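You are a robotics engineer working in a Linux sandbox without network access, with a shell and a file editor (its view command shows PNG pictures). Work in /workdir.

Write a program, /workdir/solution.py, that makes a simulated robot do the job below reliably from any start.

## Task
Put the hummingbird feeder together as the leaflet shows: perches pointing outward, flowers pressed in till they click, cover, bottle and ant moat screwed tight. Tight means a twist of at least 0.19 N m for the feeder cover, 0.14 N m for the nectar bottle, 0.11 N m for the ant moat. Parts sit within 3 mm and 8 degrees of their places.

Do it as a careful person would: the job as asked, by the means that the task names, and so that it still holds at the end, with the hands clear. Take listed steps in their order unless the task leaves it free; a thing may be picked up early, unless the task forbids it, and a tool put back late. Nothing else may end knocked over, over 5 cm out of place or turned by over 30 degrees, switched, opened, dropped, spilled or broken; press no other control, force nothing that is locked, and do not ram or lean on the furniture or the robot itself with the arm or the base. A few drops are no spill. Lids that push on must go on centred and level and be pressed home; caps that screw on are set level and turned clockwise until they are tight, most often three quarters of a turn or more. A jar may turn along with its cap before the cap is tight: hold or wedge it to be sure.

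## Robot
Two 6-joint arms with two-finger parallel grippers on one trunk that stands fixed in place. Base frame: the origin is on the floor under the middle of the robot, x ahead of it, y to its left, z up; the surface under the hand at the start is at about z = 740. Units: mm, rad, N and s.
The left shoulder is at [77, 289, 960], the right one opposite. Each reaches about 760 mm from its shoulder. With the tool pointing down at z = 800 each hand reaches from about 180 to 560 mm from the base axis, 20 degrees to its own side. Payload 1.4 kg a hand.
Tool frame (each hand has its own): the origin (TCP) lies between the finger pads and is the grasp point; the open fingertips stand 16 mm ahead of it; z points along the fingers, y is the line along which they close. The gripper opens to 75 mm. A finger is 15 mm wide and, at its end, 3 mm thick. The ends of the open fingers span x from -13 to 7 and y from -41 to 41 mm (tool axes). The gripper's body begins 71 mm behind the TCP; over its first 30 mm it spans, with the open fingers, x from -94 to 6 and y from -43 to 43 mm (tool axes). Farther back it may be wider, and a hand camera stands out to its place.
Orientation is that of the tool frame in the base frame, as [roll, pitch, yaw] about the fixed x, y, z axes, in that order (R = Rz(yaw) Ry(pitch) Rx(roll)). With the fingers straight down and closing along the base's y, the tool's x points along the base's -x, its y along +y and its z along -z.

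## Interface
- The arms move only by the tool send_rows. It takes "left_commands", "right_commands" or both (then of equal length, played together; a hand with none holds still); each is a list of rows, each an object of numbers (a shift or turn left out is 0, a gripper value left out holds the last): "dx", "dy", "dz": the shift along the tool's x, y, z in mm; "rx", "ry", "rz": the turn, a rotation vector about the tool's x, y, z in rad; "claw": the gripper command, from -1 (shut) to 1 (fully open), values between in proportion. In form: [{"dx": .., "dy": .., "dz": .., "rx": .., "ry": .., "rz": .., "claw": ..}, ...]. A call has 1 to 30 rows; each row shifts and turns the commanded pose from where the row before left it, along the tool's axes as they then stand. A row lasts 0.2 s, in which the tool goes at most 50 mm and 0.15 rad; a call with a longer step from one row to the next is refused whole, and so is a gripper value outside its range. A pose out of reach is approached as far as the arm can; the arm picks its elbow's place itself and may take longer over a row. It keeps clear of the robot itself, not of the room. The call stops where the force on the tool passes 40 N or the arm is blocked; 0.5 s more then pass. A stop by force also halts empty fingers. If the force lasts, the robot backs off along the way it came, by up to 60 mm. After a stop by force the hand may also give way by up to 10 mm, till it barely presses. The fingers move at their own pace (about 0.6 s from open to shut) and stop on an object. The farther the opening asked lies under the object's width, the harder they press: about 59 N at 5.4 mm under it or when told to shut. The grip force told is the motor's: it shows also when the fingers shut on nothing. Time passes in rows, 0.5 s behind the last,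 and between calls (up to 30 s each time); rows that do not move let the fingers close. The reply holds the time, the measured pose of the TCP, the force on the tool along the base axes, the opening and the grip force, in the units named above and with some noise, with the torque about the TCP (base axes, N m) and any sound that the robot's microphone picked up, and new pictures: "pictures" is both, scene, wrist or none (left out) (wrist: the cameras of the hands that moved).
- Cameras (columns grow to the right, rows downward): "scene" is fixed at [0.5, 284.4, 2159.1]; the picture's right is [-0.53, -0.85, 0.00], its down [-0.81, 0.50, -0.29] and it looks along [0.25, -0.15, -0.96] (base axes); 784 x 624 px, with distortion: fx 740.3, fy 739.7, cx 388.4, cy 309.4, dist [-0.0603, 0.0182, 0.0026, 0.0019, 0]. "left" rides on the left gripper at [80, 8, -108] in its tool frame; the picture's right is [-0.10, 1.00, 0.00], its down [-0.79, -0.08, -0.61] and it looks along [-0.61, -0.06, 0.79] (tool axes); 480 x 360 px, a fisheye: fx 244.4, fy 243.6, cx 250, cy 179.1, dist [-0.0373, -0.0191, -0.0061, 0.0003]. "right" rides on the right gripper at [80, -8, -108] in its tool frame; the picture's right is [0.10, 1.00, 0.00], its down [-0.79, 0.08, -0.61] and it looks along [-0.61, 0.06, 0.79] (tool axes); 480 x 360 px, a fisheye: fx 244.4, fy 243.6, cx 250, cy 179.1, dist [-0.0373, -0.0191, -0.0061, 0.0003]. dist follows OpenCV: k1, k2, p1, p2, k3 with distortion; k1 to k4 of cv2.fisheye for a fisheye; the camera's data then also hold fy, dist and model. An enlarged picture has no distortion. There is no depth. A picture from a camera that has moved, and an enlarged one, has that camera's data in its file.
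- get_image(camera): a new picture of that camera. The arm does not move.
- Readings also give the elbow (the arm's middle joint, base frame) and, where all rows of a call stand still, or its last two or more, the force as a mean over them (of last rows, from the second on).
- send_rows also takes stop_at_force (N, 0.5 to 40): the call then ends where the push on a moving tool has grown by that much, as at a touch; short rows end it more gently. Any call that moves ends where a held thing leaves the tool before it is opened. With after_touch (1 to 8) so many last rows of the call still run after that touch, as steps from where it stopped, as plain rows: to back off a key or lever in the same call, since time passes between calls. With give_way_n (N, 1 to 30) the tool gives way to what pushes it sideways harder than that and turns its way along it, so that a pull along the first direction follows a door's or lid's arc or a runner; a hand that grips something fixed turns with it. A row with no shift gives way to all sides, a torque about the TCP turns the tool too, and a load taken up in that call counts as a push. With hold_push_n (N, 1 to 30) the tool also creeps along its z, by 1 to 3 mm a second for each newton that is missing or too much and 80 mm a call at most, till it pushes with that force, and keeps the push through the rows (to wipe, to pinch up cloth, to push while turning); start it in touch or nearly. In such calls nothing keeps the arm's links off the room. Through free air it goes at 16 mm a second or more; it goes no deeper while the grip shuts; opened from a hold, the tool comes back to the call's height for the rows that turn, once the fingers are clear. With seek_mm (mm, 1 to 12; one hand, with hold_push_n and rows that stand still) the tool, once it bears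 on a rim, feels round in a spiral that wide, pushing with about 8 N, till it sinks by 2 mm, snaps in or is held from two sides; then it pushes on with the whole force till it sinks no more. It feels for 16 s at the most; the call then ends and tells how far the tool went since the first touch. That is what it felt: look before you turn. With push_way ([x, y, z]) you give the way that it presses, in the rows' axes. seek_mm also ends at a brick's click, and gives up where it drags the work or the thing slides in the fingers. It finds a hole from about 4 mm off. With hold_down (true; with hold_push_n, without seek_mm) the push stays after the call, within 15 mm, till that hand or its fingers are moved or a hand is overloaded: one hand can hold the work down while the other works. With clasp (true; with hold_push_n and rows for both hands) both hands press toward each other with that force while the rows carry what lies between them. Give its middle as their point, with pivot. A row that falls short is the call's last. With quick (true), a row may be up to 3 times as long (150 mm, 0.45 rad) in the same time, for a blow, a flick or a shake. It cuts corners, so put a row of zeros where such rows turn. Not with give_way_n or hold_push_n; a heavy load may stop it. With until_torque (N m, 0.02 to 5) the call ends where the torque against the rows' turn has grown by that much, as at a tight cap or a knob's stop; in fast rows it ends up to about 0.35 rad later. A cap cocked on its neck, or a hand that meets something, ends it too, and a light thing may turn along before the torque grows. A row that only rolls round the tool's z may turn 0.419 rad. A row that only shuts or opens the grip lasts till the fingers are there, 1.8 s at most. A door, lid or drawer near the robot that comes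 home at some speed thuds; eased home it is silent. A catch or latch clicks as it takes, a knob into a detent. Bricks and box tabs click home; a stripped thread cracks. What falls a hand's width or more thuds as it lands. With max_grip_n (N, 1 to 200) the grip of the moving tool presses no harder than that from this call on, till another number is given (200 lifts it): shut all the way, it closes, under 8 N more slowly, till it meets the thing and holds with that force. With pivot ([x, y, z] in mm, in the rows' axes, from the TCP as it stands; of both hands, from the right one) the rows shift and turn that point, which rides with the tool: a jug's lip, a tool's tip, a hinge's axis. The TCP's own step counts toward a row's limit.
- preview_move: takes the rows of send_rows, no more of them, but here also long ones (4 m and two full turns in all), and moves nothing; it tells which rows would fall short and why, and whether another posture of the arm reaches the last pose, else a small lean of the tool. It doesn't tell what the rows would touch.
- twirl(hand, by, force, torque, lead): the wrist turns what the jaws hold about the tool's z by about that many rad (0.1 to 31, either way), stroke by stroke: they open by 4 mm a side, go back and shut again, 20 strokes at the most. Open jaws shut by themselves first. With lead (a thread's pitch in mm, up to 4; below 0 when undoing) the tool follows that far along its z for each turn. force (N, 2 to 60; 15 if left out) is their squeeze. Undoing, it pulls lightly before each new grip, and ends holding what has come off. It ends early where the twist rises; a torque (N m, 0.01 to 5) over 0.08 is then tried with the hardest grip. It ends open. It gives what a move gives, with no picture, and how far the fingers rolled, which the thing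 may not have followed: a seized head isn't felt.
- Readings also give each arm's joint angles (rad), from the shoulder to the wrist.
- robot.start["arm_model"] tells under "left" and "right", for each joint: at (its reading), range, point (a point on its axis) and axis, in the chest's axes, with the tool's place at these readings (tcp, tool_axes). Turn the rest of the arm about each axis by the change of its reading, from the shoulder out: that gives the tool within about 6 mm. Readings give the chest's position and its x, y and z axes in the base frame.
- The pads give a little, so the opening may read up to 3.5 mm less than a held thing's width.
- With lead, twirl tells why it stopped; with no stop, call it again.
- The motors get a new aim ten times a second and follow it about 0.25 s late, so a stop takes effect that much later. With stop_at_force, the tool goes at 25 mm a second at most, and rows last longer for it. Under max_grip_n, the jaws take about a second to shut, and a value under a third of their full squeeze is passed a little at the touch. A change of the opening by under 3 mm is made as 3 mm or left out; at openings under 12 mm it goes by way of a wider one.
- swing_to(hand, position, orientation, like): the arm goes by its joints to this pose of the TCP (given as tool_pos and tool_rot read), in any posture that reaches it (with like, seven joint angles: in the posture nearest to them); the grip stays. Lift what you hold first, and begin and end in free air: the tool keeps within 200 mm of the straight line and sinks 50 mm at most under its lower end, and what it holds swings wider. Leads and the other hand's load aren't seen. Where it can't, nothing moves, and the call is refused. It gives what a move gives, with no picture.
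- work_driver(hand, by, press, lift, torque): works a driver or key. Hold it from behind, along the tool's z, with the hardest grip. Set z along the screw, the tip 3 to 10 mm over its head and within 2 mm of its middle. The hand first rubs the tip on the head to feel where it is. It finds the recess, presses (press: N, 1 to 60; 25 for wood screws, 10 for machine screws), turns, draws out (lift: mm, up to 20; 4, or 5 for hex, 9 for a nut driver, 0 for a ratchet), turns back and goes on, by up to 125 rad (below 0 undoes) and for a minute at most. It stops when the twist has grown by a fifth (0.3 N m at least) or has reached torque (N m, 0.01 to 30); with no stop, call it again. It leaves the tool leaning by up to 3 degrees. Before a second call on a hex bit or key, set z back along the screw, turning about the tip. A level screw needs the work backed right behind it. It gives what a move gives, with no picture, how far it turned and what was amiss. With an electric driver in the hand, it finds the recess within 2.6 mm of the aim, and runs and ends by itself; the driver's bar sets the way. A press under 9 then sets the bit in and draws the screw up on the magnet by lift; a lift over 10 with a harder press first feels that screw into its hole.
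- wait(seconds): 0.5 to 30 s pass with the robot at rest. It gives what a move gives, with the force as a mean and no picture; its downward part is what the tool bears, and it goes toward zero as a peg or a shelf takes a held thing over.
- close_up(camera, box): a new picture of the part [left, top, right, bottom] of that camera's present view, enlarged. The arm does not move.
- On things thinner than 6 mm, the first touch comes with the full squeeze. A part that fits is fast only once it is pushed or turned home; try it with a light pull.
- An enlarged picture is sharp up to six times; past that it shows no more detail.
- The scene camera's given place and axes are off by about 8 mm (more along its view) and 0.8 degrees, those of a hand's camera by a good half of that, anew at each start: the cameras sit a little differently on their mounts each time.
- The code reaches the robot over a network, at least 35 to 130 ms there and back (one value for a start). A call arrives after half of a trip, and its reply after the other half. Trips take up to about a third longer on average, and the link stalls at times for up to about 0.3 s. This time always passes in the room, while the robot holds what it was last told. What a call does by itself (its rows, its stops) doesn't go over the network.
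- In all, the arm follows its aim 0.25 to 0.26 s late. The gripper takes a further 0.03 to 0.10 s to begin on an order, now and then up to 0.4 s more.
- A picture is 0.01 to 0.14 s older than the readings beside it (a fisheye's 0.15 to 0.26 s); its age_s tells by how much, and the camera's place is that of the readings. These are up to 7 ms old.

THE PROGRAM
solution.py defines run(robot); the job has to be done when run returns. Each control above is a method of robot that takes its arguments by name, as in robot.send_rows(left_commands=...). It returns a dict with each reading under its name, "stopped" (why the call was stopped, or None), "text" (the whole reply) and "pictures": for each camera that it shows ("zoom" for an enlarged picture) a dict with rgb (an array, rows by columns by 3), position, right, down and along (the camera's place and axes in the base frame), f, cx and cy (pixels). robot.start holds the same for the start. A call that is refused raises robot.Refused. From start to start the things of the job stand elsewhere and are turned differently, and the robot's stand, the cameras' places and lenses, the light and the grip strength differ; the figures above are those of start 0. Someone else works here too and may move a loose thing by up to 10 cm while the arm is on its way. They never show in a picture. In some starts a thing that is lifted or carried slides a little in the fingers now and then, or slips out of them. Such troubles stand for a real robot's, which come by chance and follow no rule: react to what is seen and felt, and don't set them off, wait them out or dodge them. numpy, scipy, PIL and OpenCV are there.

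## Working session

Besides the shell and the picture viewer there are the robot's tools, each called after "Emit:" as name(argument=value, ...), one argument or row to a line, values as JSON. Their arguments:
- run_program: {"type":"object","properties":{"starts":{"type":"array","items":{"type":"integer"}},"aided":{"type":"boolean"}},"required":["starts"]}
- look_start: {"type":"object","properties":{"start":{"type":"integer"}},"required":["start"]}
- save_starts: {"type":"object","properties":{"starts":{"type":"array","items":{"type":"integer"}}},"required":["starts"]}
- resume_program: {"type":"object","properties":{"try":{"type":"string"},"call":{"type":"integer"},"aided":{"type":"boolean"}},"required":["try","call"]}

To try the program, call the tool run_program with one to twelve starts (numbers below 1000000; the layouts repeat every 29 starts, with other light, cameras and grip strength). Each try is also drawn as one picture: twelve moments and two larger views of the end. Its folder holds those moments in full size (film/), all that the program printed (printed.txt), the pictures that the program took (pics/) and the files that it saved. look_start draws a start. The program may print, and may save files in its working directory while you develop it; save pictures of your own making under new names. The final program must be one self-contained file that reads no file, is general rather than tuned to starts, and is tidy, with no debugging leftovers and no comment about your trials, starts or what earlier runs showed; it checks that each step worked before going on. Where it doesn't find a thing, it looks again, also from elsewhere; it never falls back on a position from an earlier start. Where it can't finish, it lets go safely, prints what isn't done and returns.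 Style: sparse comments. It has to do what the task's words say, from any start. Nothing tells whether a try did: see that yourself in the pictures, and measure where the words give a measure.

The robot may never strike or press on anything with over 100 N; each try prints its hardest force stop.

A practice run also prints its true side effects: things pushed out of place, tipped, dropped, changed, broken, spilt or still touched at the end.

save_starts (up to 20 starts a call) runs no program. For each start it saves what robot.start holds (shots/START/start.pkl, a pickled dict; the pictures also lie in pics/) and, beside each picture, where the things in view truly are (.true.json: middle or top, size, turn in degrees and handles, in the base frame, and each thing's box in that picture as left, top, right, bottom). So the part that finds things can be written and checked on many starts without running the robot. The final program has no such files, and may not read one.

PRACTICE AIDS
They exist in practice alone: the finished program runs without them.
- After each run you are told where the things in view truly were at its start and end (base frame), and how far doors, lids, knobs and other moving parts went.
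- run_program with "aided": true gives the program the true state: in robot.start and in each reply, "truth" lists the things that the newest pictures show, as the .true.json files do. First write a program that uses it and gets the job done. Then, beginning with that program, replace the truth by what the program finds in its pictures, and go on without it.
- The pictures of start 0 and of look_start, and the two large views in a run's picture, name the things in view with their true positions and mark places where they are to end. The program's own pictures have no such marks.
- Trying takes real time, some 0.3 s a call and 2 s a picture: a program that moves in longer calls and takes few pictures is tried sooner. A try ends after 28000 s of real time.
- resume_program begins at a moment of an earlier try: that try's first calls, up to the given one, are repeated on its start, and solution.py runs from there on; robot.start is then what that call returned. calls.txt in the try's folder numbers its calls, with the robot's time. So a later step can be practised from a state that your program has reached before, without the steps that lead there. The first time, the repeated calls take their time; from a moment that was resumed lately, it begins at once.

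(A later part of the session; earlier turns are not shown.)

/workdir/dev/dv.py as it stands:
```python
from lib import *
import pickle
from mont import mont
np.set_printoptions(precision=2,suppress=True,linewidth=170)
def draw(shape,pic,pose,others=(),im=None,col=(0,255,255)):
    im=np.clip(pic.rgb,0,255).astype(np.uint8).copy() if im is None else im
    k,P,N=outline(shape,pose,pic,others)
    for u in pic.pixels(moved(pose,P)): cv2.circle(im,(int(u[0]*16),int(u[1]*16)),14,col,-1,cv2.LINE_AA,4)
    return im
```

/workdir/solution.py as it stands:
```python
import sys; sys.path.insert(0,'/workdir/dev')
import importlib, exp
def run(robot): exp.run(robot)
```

Emit:
resume_program(
  try="033_start0",
  call=460,
)

```text
start 0: the program ran to its end; ended at 773 s after 14 calls; force stops 0; side effects: none; picture: runs/034_start0/film.png
truly, at the start (base frame, mm): feeder basin middle [478.0, -58.0, 754.0], turned 28.0 degrees; perch middle [257.0, 315.0, 746.0], turned 84.0 degrees; perch middle [253.0, 96.0, 746.0], turned -163.0 degrees; perch middle [328.0, 168.0, 754.0], turned -70.0 degrees; perch middle [314.0, -17.0, 746.0], turned 77.0 degrees; perch middle [562.0, 385.0, 746.0], turned 41.0 degrees; feeder cover middle [332.0, -322.0, 756.0], turned 85.0 degrees; feeding flower middle [482.0, 348.0, 750.0], turned -105.0 degrees; feeding flower middle [545.0, 152.0, 750.0], turned 124.0 degrees; feeding flower middle [277.0, 367.0, 750.0], turned 63.0 degrees; feeding flower middle [244.0, -76.0, 750.0], turned 86.0 degrees; feeding flower middle [531.0, 212.0, 750.0], turned 172.0 degrees; nectar bottle middle [539.0, -229.0, 827.0], turned -28.0 degrees; ant moat middle [548.0, -431.0, 762.0], turned -108.0 degrees; drying board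 middle [400.0, 240.0, 750.0], turned -90.0 degrees; bottle block middle [563.0, -311.0, 755.0], turned -98.0 degrees
truly, at the end (base frame, mm): feeder basin middle [303.0, -162.0, 754.0], turned -42.0 degrees; perch middle [257.0, 315.0, 746.0], turned 84.0 degrees; perch middle [315.0, -68.0, 757.0], turned 85.0 degrees; perch middle [328.0, 168.0, 754.0], turned -70.0 degrees; perch middle [395.0, -139.0, 757.0], turned 12.0 degrees; perch middle [352.0, -236.0, 757.0], turned -59.0 degrees; feeder cover middle [306.0, -158.0, 776.0], turned 38.0 degrees; feeding flower middle [347.0, -143.0, 776.0], turned -160.0 degrees; feeding flower middle [545.0, 152.0, 750.0], turned 124.0 degrees; feeding flower middle [305.0, -114.0, 776.0], turned -144.0 degrees; feeding flower middle [264.0, -146.0, 776.0], turned 40.0 degrees; feeding flower middle [282.0, -195.0, 776.0], turned 101.0 degrees; nectar bottle middle [306.0, -158.0, 868.0], turned 122.0 degrees; ant moat middle [548.0, -431.0, 762.0], turned -108.0 degrees; bottle block middle [563.0, -311.0, 755.0], turned -98.0 degrees; drying board middle [400.0, 240.0, 750.0], turned -90.0 degrees
cpu 4 calls 474 Traceback (most recent call last):
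  File "/workdir/dev/exp.py", line 11, in run
    try: msg=cur.main(robot)
             ~~~~~~~~^^^^^^^
  File "/workdir/dev/cur.py", line 6, in main
    job.screw(room.bottle); ck.save(job,'bottle')
    ~~~~~~~~~^^^^^^^^^^^^^
  File "/workdir/dev/lib.py", line 1757, in screw
    self.refind(arm)
    ~~~~~~~~~~~^^^^^
  File "/workdir/dev/lib.py", line 1623, in refind
    raise Setback('the feeder is not where it was')
lib.Setback: the feeder is not where it was
```

```bash
cd /workdir/dev && ./lg | head -80 | cut -c1-130
```

```text
 look 465 right basin True [ 9.39 0. 0.98 53.28] [ 306.3 -164.7 753.5] 0.0
 look 466 right bottle True [ 0.65 0. 0.7 26.24] [ 303.6 -160. 867.6] 0.3
 gripped 469 bottle 54.2 55.4 [-4.0, -1.4, -0.8]
 refind 474 [ 0.73 79.95 -0.06]
Traceback (most recent call last):
 File "/workdir/dev/exp.py", line 11, in run
 try: msg=cur.main(robot)
 ~~~~~~~~^^^^^^^
 File "/workdir/dev/cur.py", line 6, in main
 job.screw(room.bottle); ck.save(job,'bottle')
 ~~~~~~~~~^^^^^^^^^^^^^
 File "/workdir/dev/lib.py", line 1757, in screw
 self.refind(arm)
 ~~~~~~~~~~~^^^^^
 File "/workdir/dev/lib.py", line 1623, in refind
 raise Setback('the feeder is not where it was')
lib.Setback: the feeder is not where it was
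```

```bash
cd /workdir/dev; ls; wc -l src/*.py; cat cur.py; cat exp.py; cat build.py
```

```text
__pycache__
a.txt
b.txt
ba.py
base.py
build.py
cal10.pkl
cal18.pkl
cal2.pkl
cal8.pkl
calls.py
ck.py
cur.py
cur_perch.py
dv.py
exp.py
fake.py
fit0.py
g1.py
g2.py
g3.py
g4.py
g4b.py
lg
lib.py
mont.py
obs.pkl
rec.py
sfit.py
src
t1.py
t10.py
t11.py
t2.py
t3.py
t4.py
t5.py
t6.py
t7.py
t8.py
t9.py
truth.py
v1.py
  147 src/a_geometry.py
  140 src/b_shapes.py
  243 src/c_vision.py
  132 src/d_estimate.py
  124 src/e_arm.py
  349 src/f_room.py
  180 src/g_plan.py
  196 src/h_job.py
  277 src/i_feeder.py
 1788 total
from exp import *
def main(robot):
    job,room=start(robot,'033',460)
    job.planner.reserved=room.basin.pose()[:2,3]
    arm=room.arms[1]; job.let_go(arm,np.eye(4),20.4); arm.line(arm.pose()@shift(z=-45))
    job.screw(room.bottle); ck.save(job,'bottle')
    thing=room.moat; parent=room.bottle
    arm,tool=job.fetch(thing,[(parent.pose()@shift(z=167),0)]); seat=inverse(parent.pose())@tool@thing.local@shift(z=-167)
    room.travel(arm,shift(z=22)@tool); job.line_up(arm,seat,176.3,(0,0)); ck.save(job,'over')
    for h in range(171,160,-2):
        arm.line(shift(z=h-job.height(arm,thing,seat))@arm.pose(),2.0); print('down',job.height(arm,thing,seat),tq(arm))
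        if arm.reply[arm.side+'_wrist_force'][2]>7: break
    ck.save(job,'seated')
from dv import *
from rec import *
import time, ck, contextlib, traceback, importlib
def show(room):
    for t in room.things: print(t.shape.name,t.known,t.middle().round(1),tilt(t.pose()).round(1),'foot',round(t.corners()[:,2].min(),1))
    for arm in room.arms: print(arm.joints.errors, untwist(arm.flange.local), untwist(inverse(arm.shoulder)@arm.base.local))
def run(robot):
    robot=Rec(robot); t0=time.process_time(); msg=''
    import cur
    with open('log.txt','w',buffering=1) as f, contextlib.redirect_stdout(f):
        try: msg=cur.main(robot)
        except Exception: msg=traceback.format_exc()[-900:]; print(msg)
    print('cpu',round(time.process_time()-t0),'calls',robot.n,msg)
def extra(r):
    return ' | '.join(l for l in r['text'].split('\n') if not l.startswith(('time_s','left_','right_','chest','left joints','right joints')))
def say(job,arm,tag=''):
    r=arm.reply; s=arm.side
    print(tag,job.robot.n,'t',r['time_s'],'tcp',arm.pose()[:3,3].round(2),'roll',round(arm.joints.read[5]),'F',r[s+'_wrist_force'],'M',r[s+'_moment'],'w',arm.opening,r['stopped'] or '',extra(r))
def yaw(p): return round(np.degrees(np.arctan2(p[1,0],p[0,0])),1)
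def start(robot,run,n):
    import glob
    job=ck.restore(robot,glob.glob(f'/workdir/runs/{run}_*/ck_{n}.pkl')[0]); job.__class__=Builder; return job,job.room
def spin(arm,axis,angle,step=7.5,rest=0,**o):
    n=int(np.ceil(abs(angle)/step)); t=arm.pose()
    return arm.follow([axis@turn(Z,-a)@inverse(axis)@t for a in np.linspace(0,angle,n+1)[1:]],rest=rest,**o)
def tq(arm):
    r=arm.reply; s=arm.side
    return 'roll %d Mz %.2f F %s z %.1f %s%s'%(arm.joints.read[5],r[s+'_moment'][2],r[s+'_wrist_force'],arm.pose()[2,3],r['stopped'] or '',extra(r))
def see(job,arm,things=None):
    room=job.room; basin,cover=room.basin,room.cover
    basin.hang(None,basin.pose(),variance(3,3,.2,.05,.05,10)); cover.hang(None,cover.pose(),variance(3,3,2,1,1,20))
    for t in (cover,basin):
        pic=room.zoom(arm.camera,t.corners(),10); best=None
        for a in range(-36,36,9):
            m=Match(t.shape,pic,inverse(arm.camera.pose())@t.pose()@turn(Z,a),variance(3,3,2,1,1,6),room.around(arm.camera,t),14)
            if best is None or m.merit>best.merit: best=m
        t.local=t.local@turn(Z,untwist(inverse(t.pose())@arm.camera.pose()@best.pose)[5]); room.accept(arm.camera,t,best)
    print('  see',job.robot.n,'basin',basin.pose()[:3,3].round(1),round(yaw(basin.pose())%72,1),'rel',untwist(inverse(basin.pose())@cover.pose()).round(1)[:5],round((yaw(cover.pose())-yaw(basin.pose()))%72,1))
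_track=Room.track; _adopt=Room.adopt; _snap=Room.snap; _look=Room.look
def snap(self,*a,**k):
    p=_snap(self,*a,**k); Room.pic=p; return p
def look(self,arm,thing,*a,**k):
    r=_look(self,arm,thing,*a,**k); p=Room.pic; im=None
    try:
        for t in [thing]+([self.cover] if thing is self.basin and self.cover.fitted else []):
            im=draw(t.shape,p,inverse(p.camera.pose())@t.pose(),self.around(p.camera,t),im)
        cv2.imwrite(f'ov_{self.robot.n}.jpg',im[...,::-1])
    except Exception as e: print('overlay',e)
    return r
Room.snap=snap; Room.look=look
import glob,sys
src='\n\n'.join(open(f).read() for f in sorted(glob.glob('/workdir/dev/src/*.py')))
open('/workdir/dev/lib.py','w').write(src)
if 'final' in sys.argv: open('/workdir/solution.py','w').write(src)
```

```bash
cd /workdir/dev; cat src/i_feeder.py
```

```text
# ---------------------------------------------------------------- assembly

# Heights of a part on the one that takes it: at the first touch, at rest, and home.
HEIGHTS = {COVER: (27.4, 24.8, 20.65), PERCH: (LUG_TOP + PEG, LUG_TOP, LUG_TOP), FLOWER: (COVER_FACE + 8.9, COVER_FACE, COVER_FACE),
           BOTTLE: (SOCKET_TOP, 20.7, 17.0), MOAT: (173.3, 167.0, 163.0)}
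PLACES = {PERCH: [turn(Z, angle) @ shift(LUG_RADIUS) for angle in FIFTHS],
          FLOWER: [turn(Z, angle) @ shift(PORT_RADIUS) for angle in FIFTHS]}
SEARCH = [(0, 0), (0, 0)] + [(radius * np.cos(2.4 * i), radius * np.sin(2.4 * i)) for i, radius in enumerate(np.linspace(0.8, 1.8, 6))]
# The push while screwing. The feeder turns on the table at about 0.025 N m for each newton, well over tight.
PUSH = {COVER: 20, BOTTLE: 15, MOAT: 12}
TURN_GRIP = {COVER: (31, 36, 56), BOTTLE: (123, 55.4, 75), MOAT: (30.5, 44.2, 64)}


class Builder(Handler):
    def parent(self, thing):
        room = self.room
        return {COVER: room.basin, PERCH: room.basin, FLOWER: room.cover, BOTTLE: room.cover, MOAT: room.bottle}[thing.shape]

    def need(self, *things):
        self.search(things)
        for thing in things:
            if not thing.known:
                raise Unfinished(f'a {thing.shape.name} was not found')

    def loose(self):
        room = self.room
        return [thing for thing in room.known(room.basin, room.board, room.block) if thing.parent is None]

    def site(self):
        """Where to build: one hand must get straight above the tall feeder, and the other must reach its side."""
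        room = self.room
        places, free, inside = self.planner.free_places(*room.known(room.board, room.block))
        here = room.basin.pose()[:2, 3]
        stay = norm(places - here).argmin()
        places[stay] = here
        cost = 0.08 * np.clip(FEEDER_RADIUS + 8 - free, 0, None) + 0.1 * np.clip(65 - inside, 0, None) + 1.5
        cost[(free < 98) | (inside < 28)] += 100
        cost[stay] -= 1.5
        for thing in self.loose():
            apart = cKDTree(moved(thing.pose(), thing.shape.surface)[:, :2]).query(places)[0]
            cost += (apart < FEEDER_RADIUS) * (3.0 if thing is room.bottle else 1.0)
        totals = []
        for arm in room.arms:
            offsets = places - arm.shoulder[:2, 3]
            tools = turn(Z, np.degrees(np.arctan2(offsets[:, 1], offsets[:, 0])) + [[0], [50]]) @ turn(Y, 180)
            tools[..., :2, 3], tools[..., 2, 3] = places, [[TABLE + 40], [TABLE + 235]]
            spare = arm.solve(tools)[1].min(0)
            across = norm(places - room.other(arm).shoulder[:2, 3])
            totals.append(cost + 15 / np.maximum(spare, 0.5) + 0.03 * np.clip(across - 520, 0, None) + 100 * (across > 660))
        return places[np.min(totals, 0).argmin()]

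    def settle(self):
        """Sees that the basin stands on a good site with room around it."""
        room, basin, planner = self.room, self.room.basin, self.planner
        self.need(basin)
        if planner.reserved is None or norm(basin.pose()[:2, 3] - planner.reserved) > 25:
            planner.reserved = self.site()
            print('site', planner.reserved, basin.pose()[:2, 3])  # DEV
        place = planner.reserved
        for thing in self.loose():
            if norm(moved(thing.pose(), thing.shape.surface)[:, :2] - place).min() < FEEDER_RADIUS - 8:
                self.empty_hands()
                self.carry(thing, planner.rests(thing))
        if norm(basin.pose()[:2, 3] - place) > 25 or basin.parent:
            self.empty_hands(basin)
            if room.parts(basin):
                self.slide(place)
            else:
                self.carry(basin, [(shift(*place, TABLE) @ turn(Z, yaw), 0) for yaw in range(0, 72, 12)])

    def slide(self, place):
        """Moves the half-built feeder over the table, by its highest fast part."""
        room, basin = self.room, self.room.basin
        handle = room.bottle if room.bottle.fitted else room.cover
        way = shift(*(place - basin.pose()[:2, 3]))
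        moves = self.planner.chain(handle, [], [(way @ handle.pose(), 0)], room.parts(basin) + [basin])[1]
        if not moves:
            raise Setback('no way was found to move the feeder back')
        arm, grip, take = moves[0][:3]
        if self.grasp(arm, handle, grip, take):
            start, goal = arm.pose(), shift(*(place - basin.pose()[:2, 3])) @ arm.pose()
            arm.line(goal, 5.0)
            arm.approach(goal, goal, 3.0, 1)
            arm.grip(grip.opening)
            room.lay(basin, shift(*(arm.pose() - start)[:2, 3]) @ basin.pose(), 4, 8)
            arm.line(arm.pose() @ shift(z=-45))
            self.refind(arm)

    def refind(self, arm):
        """Finds the feeder anew, however it has turned."""
        room, basin = self.room, self.room.basin
        match = room.recognise(room.zoom(arm.camera, basin.corners(), 22), basin, basin.middle())
        print('   refind', self.robot.n, np.round(room.last, 2))  # DEV
        if not match:
            self.lose(basin)
            raise Setback('the feeder is not where it was')
        room.adopt(arm.camera, basin, match)

    def height(self, arm, thing, seat):
        """Of a held part over its seat, allowing for how the arm bends."""
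        bend = 0.1 * max(arm.reply[arm.side + '_wrist_force'][2] - 2, 0)
        return (inverse(self.parent(thing).pose() @ seat) @ thing.pose())[2, 3] + bend

    def line_up(self, arm, seat, height, aside):
        """Brings the held part to a height over its seat, looking after each move."""
        room, thing = self.room, arm.load
        parent = self.parent(thing)

        def aim():
            if parent is room.bottle:
                self.sight(arm, parent)
            else:
                self.sight(arm, room.basin, (parent.pose() @ seat)[None, :3, 3], 80 if thing.shape is COVER else 55)
            print('      over', self.robot.n, untwist(inverse(parent.pose() @ seat @ shift(*aside, height)) @ thing.pose()))  # DEV
            return parent.pose() @ seat @ shift(*aside, height) @ inverse(thing.local)

        self.sight(arm, thing)
        goal = aim()
        if gap(goal, arm.pose())[0] > 40:
            raise Setback('the feeder was moved')
        arm.approach(goal, shift(z=11) @ goal, 0.45, 7, aim)

    def set_in(self, thing):
        """Takes a part to a free place on the feeder and lowers it till it rests there."""
        room, parent = self.room, self.parent(thing)
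        touch, rest, _ = HEIGHTS[thing.shape]
        taken = [part.local[:2, 3] for part in room.parts(room.basin) if part.shape is thing.shape]
        places = [place for place in PLACES.get(thing.shape, [np.eye(4)]) if all(norm(place[:2, 3] - at) > 10 for at in taken)]
        arm, tool = self.fetch(thing, [(parent.pose() @ place @ shift(z=rest), 0) for place in places])
        seat = inverse(parent.pose()) @ tool @ thing.local @ shift(z=-rest)
        self.planner.tried = arm, tool
        self.park(room.other(arm))
        room.travel(arm, shift(z=touch - rest + 16) @ tool)
        for aside in SEARCH:
            self.line_up(arm, seat, touch + 3, aside)
            arm.sounds = ''
            for goal, limit in ((touch - 5.5, max(touch - 2.6, rest + 1.3)), (rest - 1.5, max((touch + rest) / 2, rest + 1.3))):
                arm.go(arm.straight(shift(z=min(0, goal - self.height(arm, thing, seat))) @ arm.pose(), 2.0))
                print('   down', self.robot.n, self.height(arm, thing, seat).round(1), round(limit, 1), arm.reply[arm.side + '_wrist_force'], arm.sounds)  # DEV
                if self.height(arm, thing, seat) > limit and not arm.sounds:
                    break
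            else:
                return arm, seat
            arm.go(arm.straight(shift(z=9) @ arm.pose()))
        raise Setback(f'the {thing.shape.name} did not go in')

    def let_go(self, arm, seat, height):
        thing = arm.load
        arm.push(1)
        self.release(arm)
        parent = self.parent(thing)
        pose = frame(levelled(inverse(parent.pose()) @ thing.pose())[:3, :3] if thing.shape is not PERCH else seat[:3, :3], seat[:3, 3])
        thing.hang(parent, parent.pose() @ pose @ shift(z=height), variance(0.5, 0.5, 1, 1, 1, 3))

    def insert(self, thing):
        """Puts in a perch, or a flower, which has to click."""
        arm, seat = self.set_in(thing)
        home = HEIGHTS[thing.shape][2]
        for force in (12, 20, 30, 30) if thing.shape is FLOWER else (10,):
            if not arm.sounds:
                arm.push(force)
        height = self.height(arm, thing, seat)
        print('   pushed', self.robot.n, (height - home).round(1), arm.sounds)  # DEV
        if height > home + (2 if thing.shape is FLOWER else 5) and not arm.sounds:
            raise Setback(f'the {thing.shape.name} did not go home')
        self.let_go(arm, seat, home)
        thing.fitted = True
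        arm.line(arm.pose() @ shift(z=-40))
        self.check(arm, thing)

    def check(self, arm, thing):
        """Looks whether a part sits where it belongs."""
        expected = thing.local
        self.sight(arm, self.room.basin)
        self.sight(arm, thing)
        distance, angle = gap(expected, thing.shape.nearest(thing.local, expected))
        print('   check', thing.shape.name, untwist(inverse(expected) @ thing.local))  # DEV
        if distance > 3.5 or angle > 9:
            self.lose(thing)
            raise Setback(f'the {thing.shape.name} does not sit right')

    def arc(self, arm, thing):
        """The longest run of free tool poses, clockwise round a part and straight above it, relative to its foot."""
        height, _, opening = TURN_GRIP[thing.shape]
        ring = turn(Z, -np.arange(0, 360, 7.5)) @ shift(z=height) @ turn(Y, 180) @ shift(x=1.5)
        tools, obstacles = shift(*thing.pose()[:3, 3]) @ ring, self.room.obstacles(arm, thing, parked=True)
        spare = np.minimum(arm.solve(tools)[1], arm.solve(shift(z=13) @ tools)[1])
        free = [room > 3 and self.room.clearance(arm, tool, opening, obstacles) > 2 for room, tool in zip(spare, tools)]
        runs = [list(run) for good, run in itertools.groupby(range(2 * len(ring)), lambda i: free[i % len(ring)]) if good]
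        return ring[np.array(max(runs, key=len, default=[]), int)[:30] % len(ring)]

    def screw(self, thing):
        """Turns a part till the whole feeder, pressed on to the table, turns along."""
        room, basin, parent = self.room, self.room.basin, self.parent(thing)
        _, rest, home = HEIGHTS[thing.shape]
        grip, testing, total = Grip(None, *TURN_GRIP[thing.shape][1:], 0, 'main'), False, 0.0
        arm, ring = max(((arm, self.arc(arm, thing)) for arm in room.arms), key=lambda pair: len(pair[1]))
        if len(ring) < 6:
            self.planner.reserved = None
            raise Setback(f'no hand can turn the {thing.shape.name}')

        def tools():
            return shift(*(moved(thing.pose(), (0, 0, TURN_GRIP[thing.shape][0])) - (0, 0, TURN_GRIP[thing.shape][0]))) @ ring

        def aim():
            self.sight(arm, basin)
            if thing is not room.cover:
                room.look(arm, thing)
            return tools()[0]

        self.park(room.other(arm))
        room.travel(arm, shift(z=12) @ tools()[0], grip.opening)
        while total < 1500:
            goal = aim()
            arm.approach(goal, shift(z=12) @ goal, 1.0, 3)
            path, before = tools()[:5 if testing else None], basin.pose()
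            self.close_on(arm, thing, grip)
            held = inverse(arm.pose()) @ thing.pose()
            arm.push(PUSH[thing.shape], 4)
            limit = {} if testing else {'until_torque': 0.3}
            stopped = arm.follow(arm.pose() @ inverse(path[0]) @ path[1:], rest=0, hold_push_n=PUSH[thing.shape],
                                 push_way=arm.down(), **limit)
            torque = arm.reply[arm.side + '_moment'][2]
            arm.push(1, 4)
            pose = arm.pose() @ held
            arm.grip(grip.opening)
            reached = int(np.argmin([gap(arm.pose(), tool)[1] for tool in path]))
            total += 7.5 * reached + 30
            thing.hang(basin, shift(z=pose[2, 3] - thing.pose()[2, 3]) @ thing.pose(), np.eye(6))
            self.refind(arm)
            slip = (10 - untwist(inverse(before) @ basin.pose())[5]) % 72 - 10
            pose = inverse(parent.pose()) @ pose
            thing.hang(parent, parent.pose() @ frame(levelled(pose)[:3, :3], (0, 0, pose[2, 3])), variance(0.4, 0.4, 1.5, 0.5, 0.5, 5))
            print('   stroke', self.robot.n, reached * 7.5, bool(stopped), 'Mz', torque, 'slip', slip.round(1), 'height', pose[2, 3].round(1), basin.pose()[:2, 3], arm.sounds)  # DEV
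            if testing and slip > 9:
                break
            testing = bool(stopped) or slip > 8
            arm.go(shift(z=2) @ tools()[:reached + 1][::-1])
        else:
            self.lose(thing)
            raise Setback(f'the {thing.shape.name} does not get tight')
        if thing is room.cover:
            room.turned(room.zoom(arm.camera, thing.corners(), 8), thing)
        else:
            room.look(arm, thing)
        print('   tight', self.robot.n, untwist(thing.local))  # DEV
        thing.fitted = True

    def fit(self, shape):
        """Fits one more part of a shape, going on from wherever an earlier attempt ended."""
        room = self.room
        parts = [thing for thing in room.things if thing.shape is shape and not thing.fitted]
        thing = min(parts, key=lambda part: (not part.parent, not part.known, part.failures, norm(part.middle() - room.basin.middle())))
        thing.failures += 1
        self.need(room.basin, thing)
        if thing.parent is not self.parent(thing):
            self.settle()
            self.empty_hands(thing)
            if shape not in PUSH:
                return self.insert(thing)
            arm, seat = self.set_in(thing)
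            arm.push(8)
            self.let_go(arm, seat, self.height(arm, thing, seat))
            arm.line(arm.pose() @ shift(z=-12 if tilt(arm.pose()) > 165 else -45))
        self.screw(thing)

    def build(self):
        self.attempt(self.survey)
        ck.save(self)  # DEV
        self.assemble()

    def assemble(self):
        for shape in (COVER, PERCH, FLOWER, BOTTLE, MOAT):
            while any(thing.shape is shape and not thing.fitted for thing in self.room.things):
                self.attempt(self.fit, shape)
                ck.save(self, shape.name)  # DEV
        self.attempt(self.park, *self.room.arms)
```

```bash
cd /workdir/dev; cat src/h_job.py
```

```text
# ---------------------------------------------------------------- handling

SQUEEZE = {BASIN: 200, COVER: 200, PERCH: 200, FLOWER: 200, BOTTLE: 30, MOAT: 30}
TILES = np.array([(x, y, TABLE) for x in (310, 470, 630) for y in range(-550, 551, 220)], float)


class Handler:
    """Finds things, picks them up and puts them down."""

    def __init__(self, robot):
        self.robot, self.room = robot, Room(robot)
        self.planner = Planner(self.room)

    def missing(self):
        return [thing for thing in self.room.things if not thing.known]

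    def reachable(self, place):
        return self.room.reach_of(place) / 790

    def park(self, *arms):
        for arm in arms:
            if gap(arm.pose(), self.room.home(arm))[0] > 20:
                self.room.travel(arm, self.room.home(arm))

    def view(self, arm, place, distances, rate):
        """Takes the camera to the free viewpoint whose joint angles rate lowest."""
        room = self.room
        poses = room.viewpoints(arm, place, distances, TABLE + (110 if room.bottle.known else 210))
        obstacles, load = room.obstacles(arm), arm.load and (arm.load.shape, arm.load.local)
        for pose in poses[np.argsort(rate(arm.solve(poses)[0]))] if len(poses) else ():
            if room.clearance(arm, pose, arm.opening, obstacles, load, 50) > 40:
                room.travel(arm, pose)
                return True

    def survey(self):
        room = self.room
        blind = [arm for arm in room.arms if not room.find_fingers(arm)]
        self.park(*room.arms)
        room.scan(self.missing(), self.reachable)
        for arm in room.arms:
            self.calibrate(arm, arm in blind)
            self.park(arm)
        self.search(self.missing())
        room.footprints = [thing.corners() for thing in room.known()]

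    def calibrate(self, arm, blind):
        """Looks at the large things from postures that differ most, which shows the arm's errors."""
        room, postures = self.room, [arm.solve(arm.pose())[0]]
        blind = blind and not room.find_fingers(arm)
        marks = sorted((thing for thing in room.known() if thing.shape in FLAT[:3]),
                       key=lambda thing: norm(thing.middle() - arm.shoulder[:3, 3]))
        for mark in [*marks[:2], room.basin, *marks[:2]]:
            if mark.known and self.view(arm, mark.middle(), (240, 310, 380),
                                        lambda angles: -np.min([norm(angles - posture) for posture in postures], 0)):
                postures.append(arm.solve(arm.pose())[0])
                blind = blind and not room.find_fingers(arm)
                if room.look(arm, mark) is False:
                    self.lose(mark)
                if self.missing():
                    room.discover(room.snap(arm.camera), self.missing(), self.reachable, 1)

    def lose(self, thing):
        if self.room.holder(thing):
            self.room.holder(thing).load = None
        thing.hang(None, thing.pose(), np.eye(6))
        thing.known = thing.fitted = False

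    def search(self, things):
        """Looks for lost things with the hands' cameras where they are, from above, and then from place to place."""
        room = self.room

        def lost():
            return [thing for thing in things if not thing.known]

        for arm in room.arms:
            if lost() and gap(arm.pose(), room.home(arm))[0] > 20:
                room.discover(room.snap(arm.camera), lost(), self.reachable)
        if lost():
            self.park(*room.arms)
            room.scan(self.missing(), self.reachable)
        last = lost()[0].middle() if lost() else np.zeros(3)
        places = [last] * bool(last[2] > 500) + sorted(TILES, key=lambda place: norm(place - last))
        for place in places:
            arm = room.arms[int(place[1] < 0)]
            if not lost():
                return
            self.park(room.other(arm))
            if self.view(arm, place, (260, 330), lambda angles: norm(angles[:, 3:])):
                room.discover(room.snap(arm.camera), self.missing(), self.reachable)
                room.discover(room.snap(room.scene), lost(), self.reachable)

    def sight(self, arm, thing, *focus):
        if self.room.look(arm, thing, *focus) is False:
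            if thing is not arm.load or not arm.holds():
                self.lose(thing)
                raise Setback(f'the {thing.shape.name} is not where it was')

    def close_on(self, arm, thing, grip):
        arm.hold = grip
        arm.grip(0, SQUEEZE[thing.shape])
        print('   gripped', self.robot.n, thing.shape.name, arm.opening, grip.width, arm.reply[arm.side + '_wrist_force'])  # DEV
        if not arm.holds():
            raise Setback(f'the grip on the {thing.shape.name} failed')

    def grasp(self, arm, thing, grip, tool):
        """Closes a hand on a thing, unless it turns out to lie otherwise than was planned for."""
        room, planned = self.room, thing.pose()
        hold = inverse(planned) @ tool
        self.park(room.other(arm))
        self.planner.tried = arm, tool
        room.travel(arm, tool @ shift(z=-50), grip.opening)
        for back in (20, 0):
            self.sight(arm, room.root(thing))
            pose = thing.shape.nearest(thing.pose(), planned)
            distance, angle = gap(planned, pose)
            if distance > 12 or angle > 14:
                return False
            floor = max(TABLE, thing.corners()[:, 2].min())
            goal = shift(z=max(0, floor + 1 - moved(pose @ hold, gripper(grip.opening).hull)[:, 2].min())) @ pose @ hold
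            arm.approach(goal @ shift(z=-back), goal @ shift(z=-back - 12), tries=1 if back else 3)
        self.close_on(arm, thing, grip)
        aside = untwist(inverse(arm.pose()) @ pose @ hold)[1]
        room.root(thing).local = shift(*(-aside * arm.pose()[:3, 1])) @ room.root(thing).local
        return True

    def pick(self, arm, thing, grip, tool):
        if self.grasp(arm, thing, grip, tool):
            thing.hang(arm.hand, thing.pose(), variance(1.5, 1.5, 1.5, 4, 4, 4))
            arm.load = thing
            arm.go(arm.straight(shift(z=25) @ arm.pose()))
            self.sight(arm, thing)

    def release(self, arm, parent=None, slack=1.0):
        thing = arm.load
        arm.grip(arm.hold.opening)
        thing.hang(parent, thing.pose(), variance(*[slack] * 3, *[2 * slack] * 3))
        arm.load = None

    def set_down(self, arm, tool):
        room, thing = self.room, arm.load
        self.planner.tried = arm, tool
        room.travel(arm, shift(z=20) @ tool)
        self.sight(arm, thing)
        tool = shift(z=TABLE - moved(tool @ thing.local, thing.shape.corners)[:, 2].min()) @ tool
        arm.approach(shift(z=4) @ tool, shift(z=16) @ tool, 1.5, 2)
        arm.line(shift(z=-1.5) @ tool, 3.0)
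        self.release(arm, slack=3.0)
        if thing.shape in FLAT:
            room.lay(thing, thing.pose(), 4, 4)
        arm.line(arm.pose() @ shift(z=-45))
        self.sight(arm, thing)

    def fetch(self, thing, goals):
        """Gets a thing into a hand that can take it to one of the goals: that arm, and its tool's pose there."""
        for _ in range(12):
            moves = self.planner.plan(thing, goals)
            arm, grip, take, leave, goal = moves[0]
            print(' plan', self.robot.n, thing.shape.name, [(m[0].side, m[1].kind, round(180 - tilt(m[2])), round(180 - tilt(m[3])), m[3][:3, 3].round()) for m in moves])  # DEV
            if arm.load is not thing:
                self.pick(arm, thing, grip, take)
            elif goal is None:
                self.set_down(arm, leave)
            else:
                return arm, leave
        raise Setback(f'the {thing.shape.name} could not be taken the right way round')

    def carry(self, thing, goals):
        self.set_down(*self.fetch(thing, goals))

    def empty_hands(self, keep=None):
        for arm in self.room.arms:
            if arm.load not in (None, keep):
                self.carry(arm.load, self.planner.rests(arm.load))

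    def back_off(self):
        """After a setback: notes what has slipped out, lets go of what is not carried and draws the hands back."""
        self.planner.shun()
        for arm in self.room.arms:
            if arm.load and not arm.holds():
                self.lose(arm.load)
            if not arm.load and arm.hold and arm.opening < arm.hold.opening - 5:
                arm.grip(arm.hold.opening)
            if gap(arm.pose(), self.room.home(arm))[0] > 20:
                ways = [shift(z=30) @ arm.pose()] * bool(arm.load) + [arm.pose() @ shift(z=-back) for back in (40, 20)]
                arm.line(next((way for way in ways if arm.solve(way)[1] > 0), arm.pose()))

    def attempt(self, step, *arguments, tries=8):
        for _ in range(tries):
            try:
                return step(*arguments)
            except (Setback, self.robot.Refused) as error:
                trouble = error
                print('Setback:', trouble)
                print('SETBACK', self.robot.n, trouble)  # DEV
                self.back_off()
        raise Unfinished(trouble)
```

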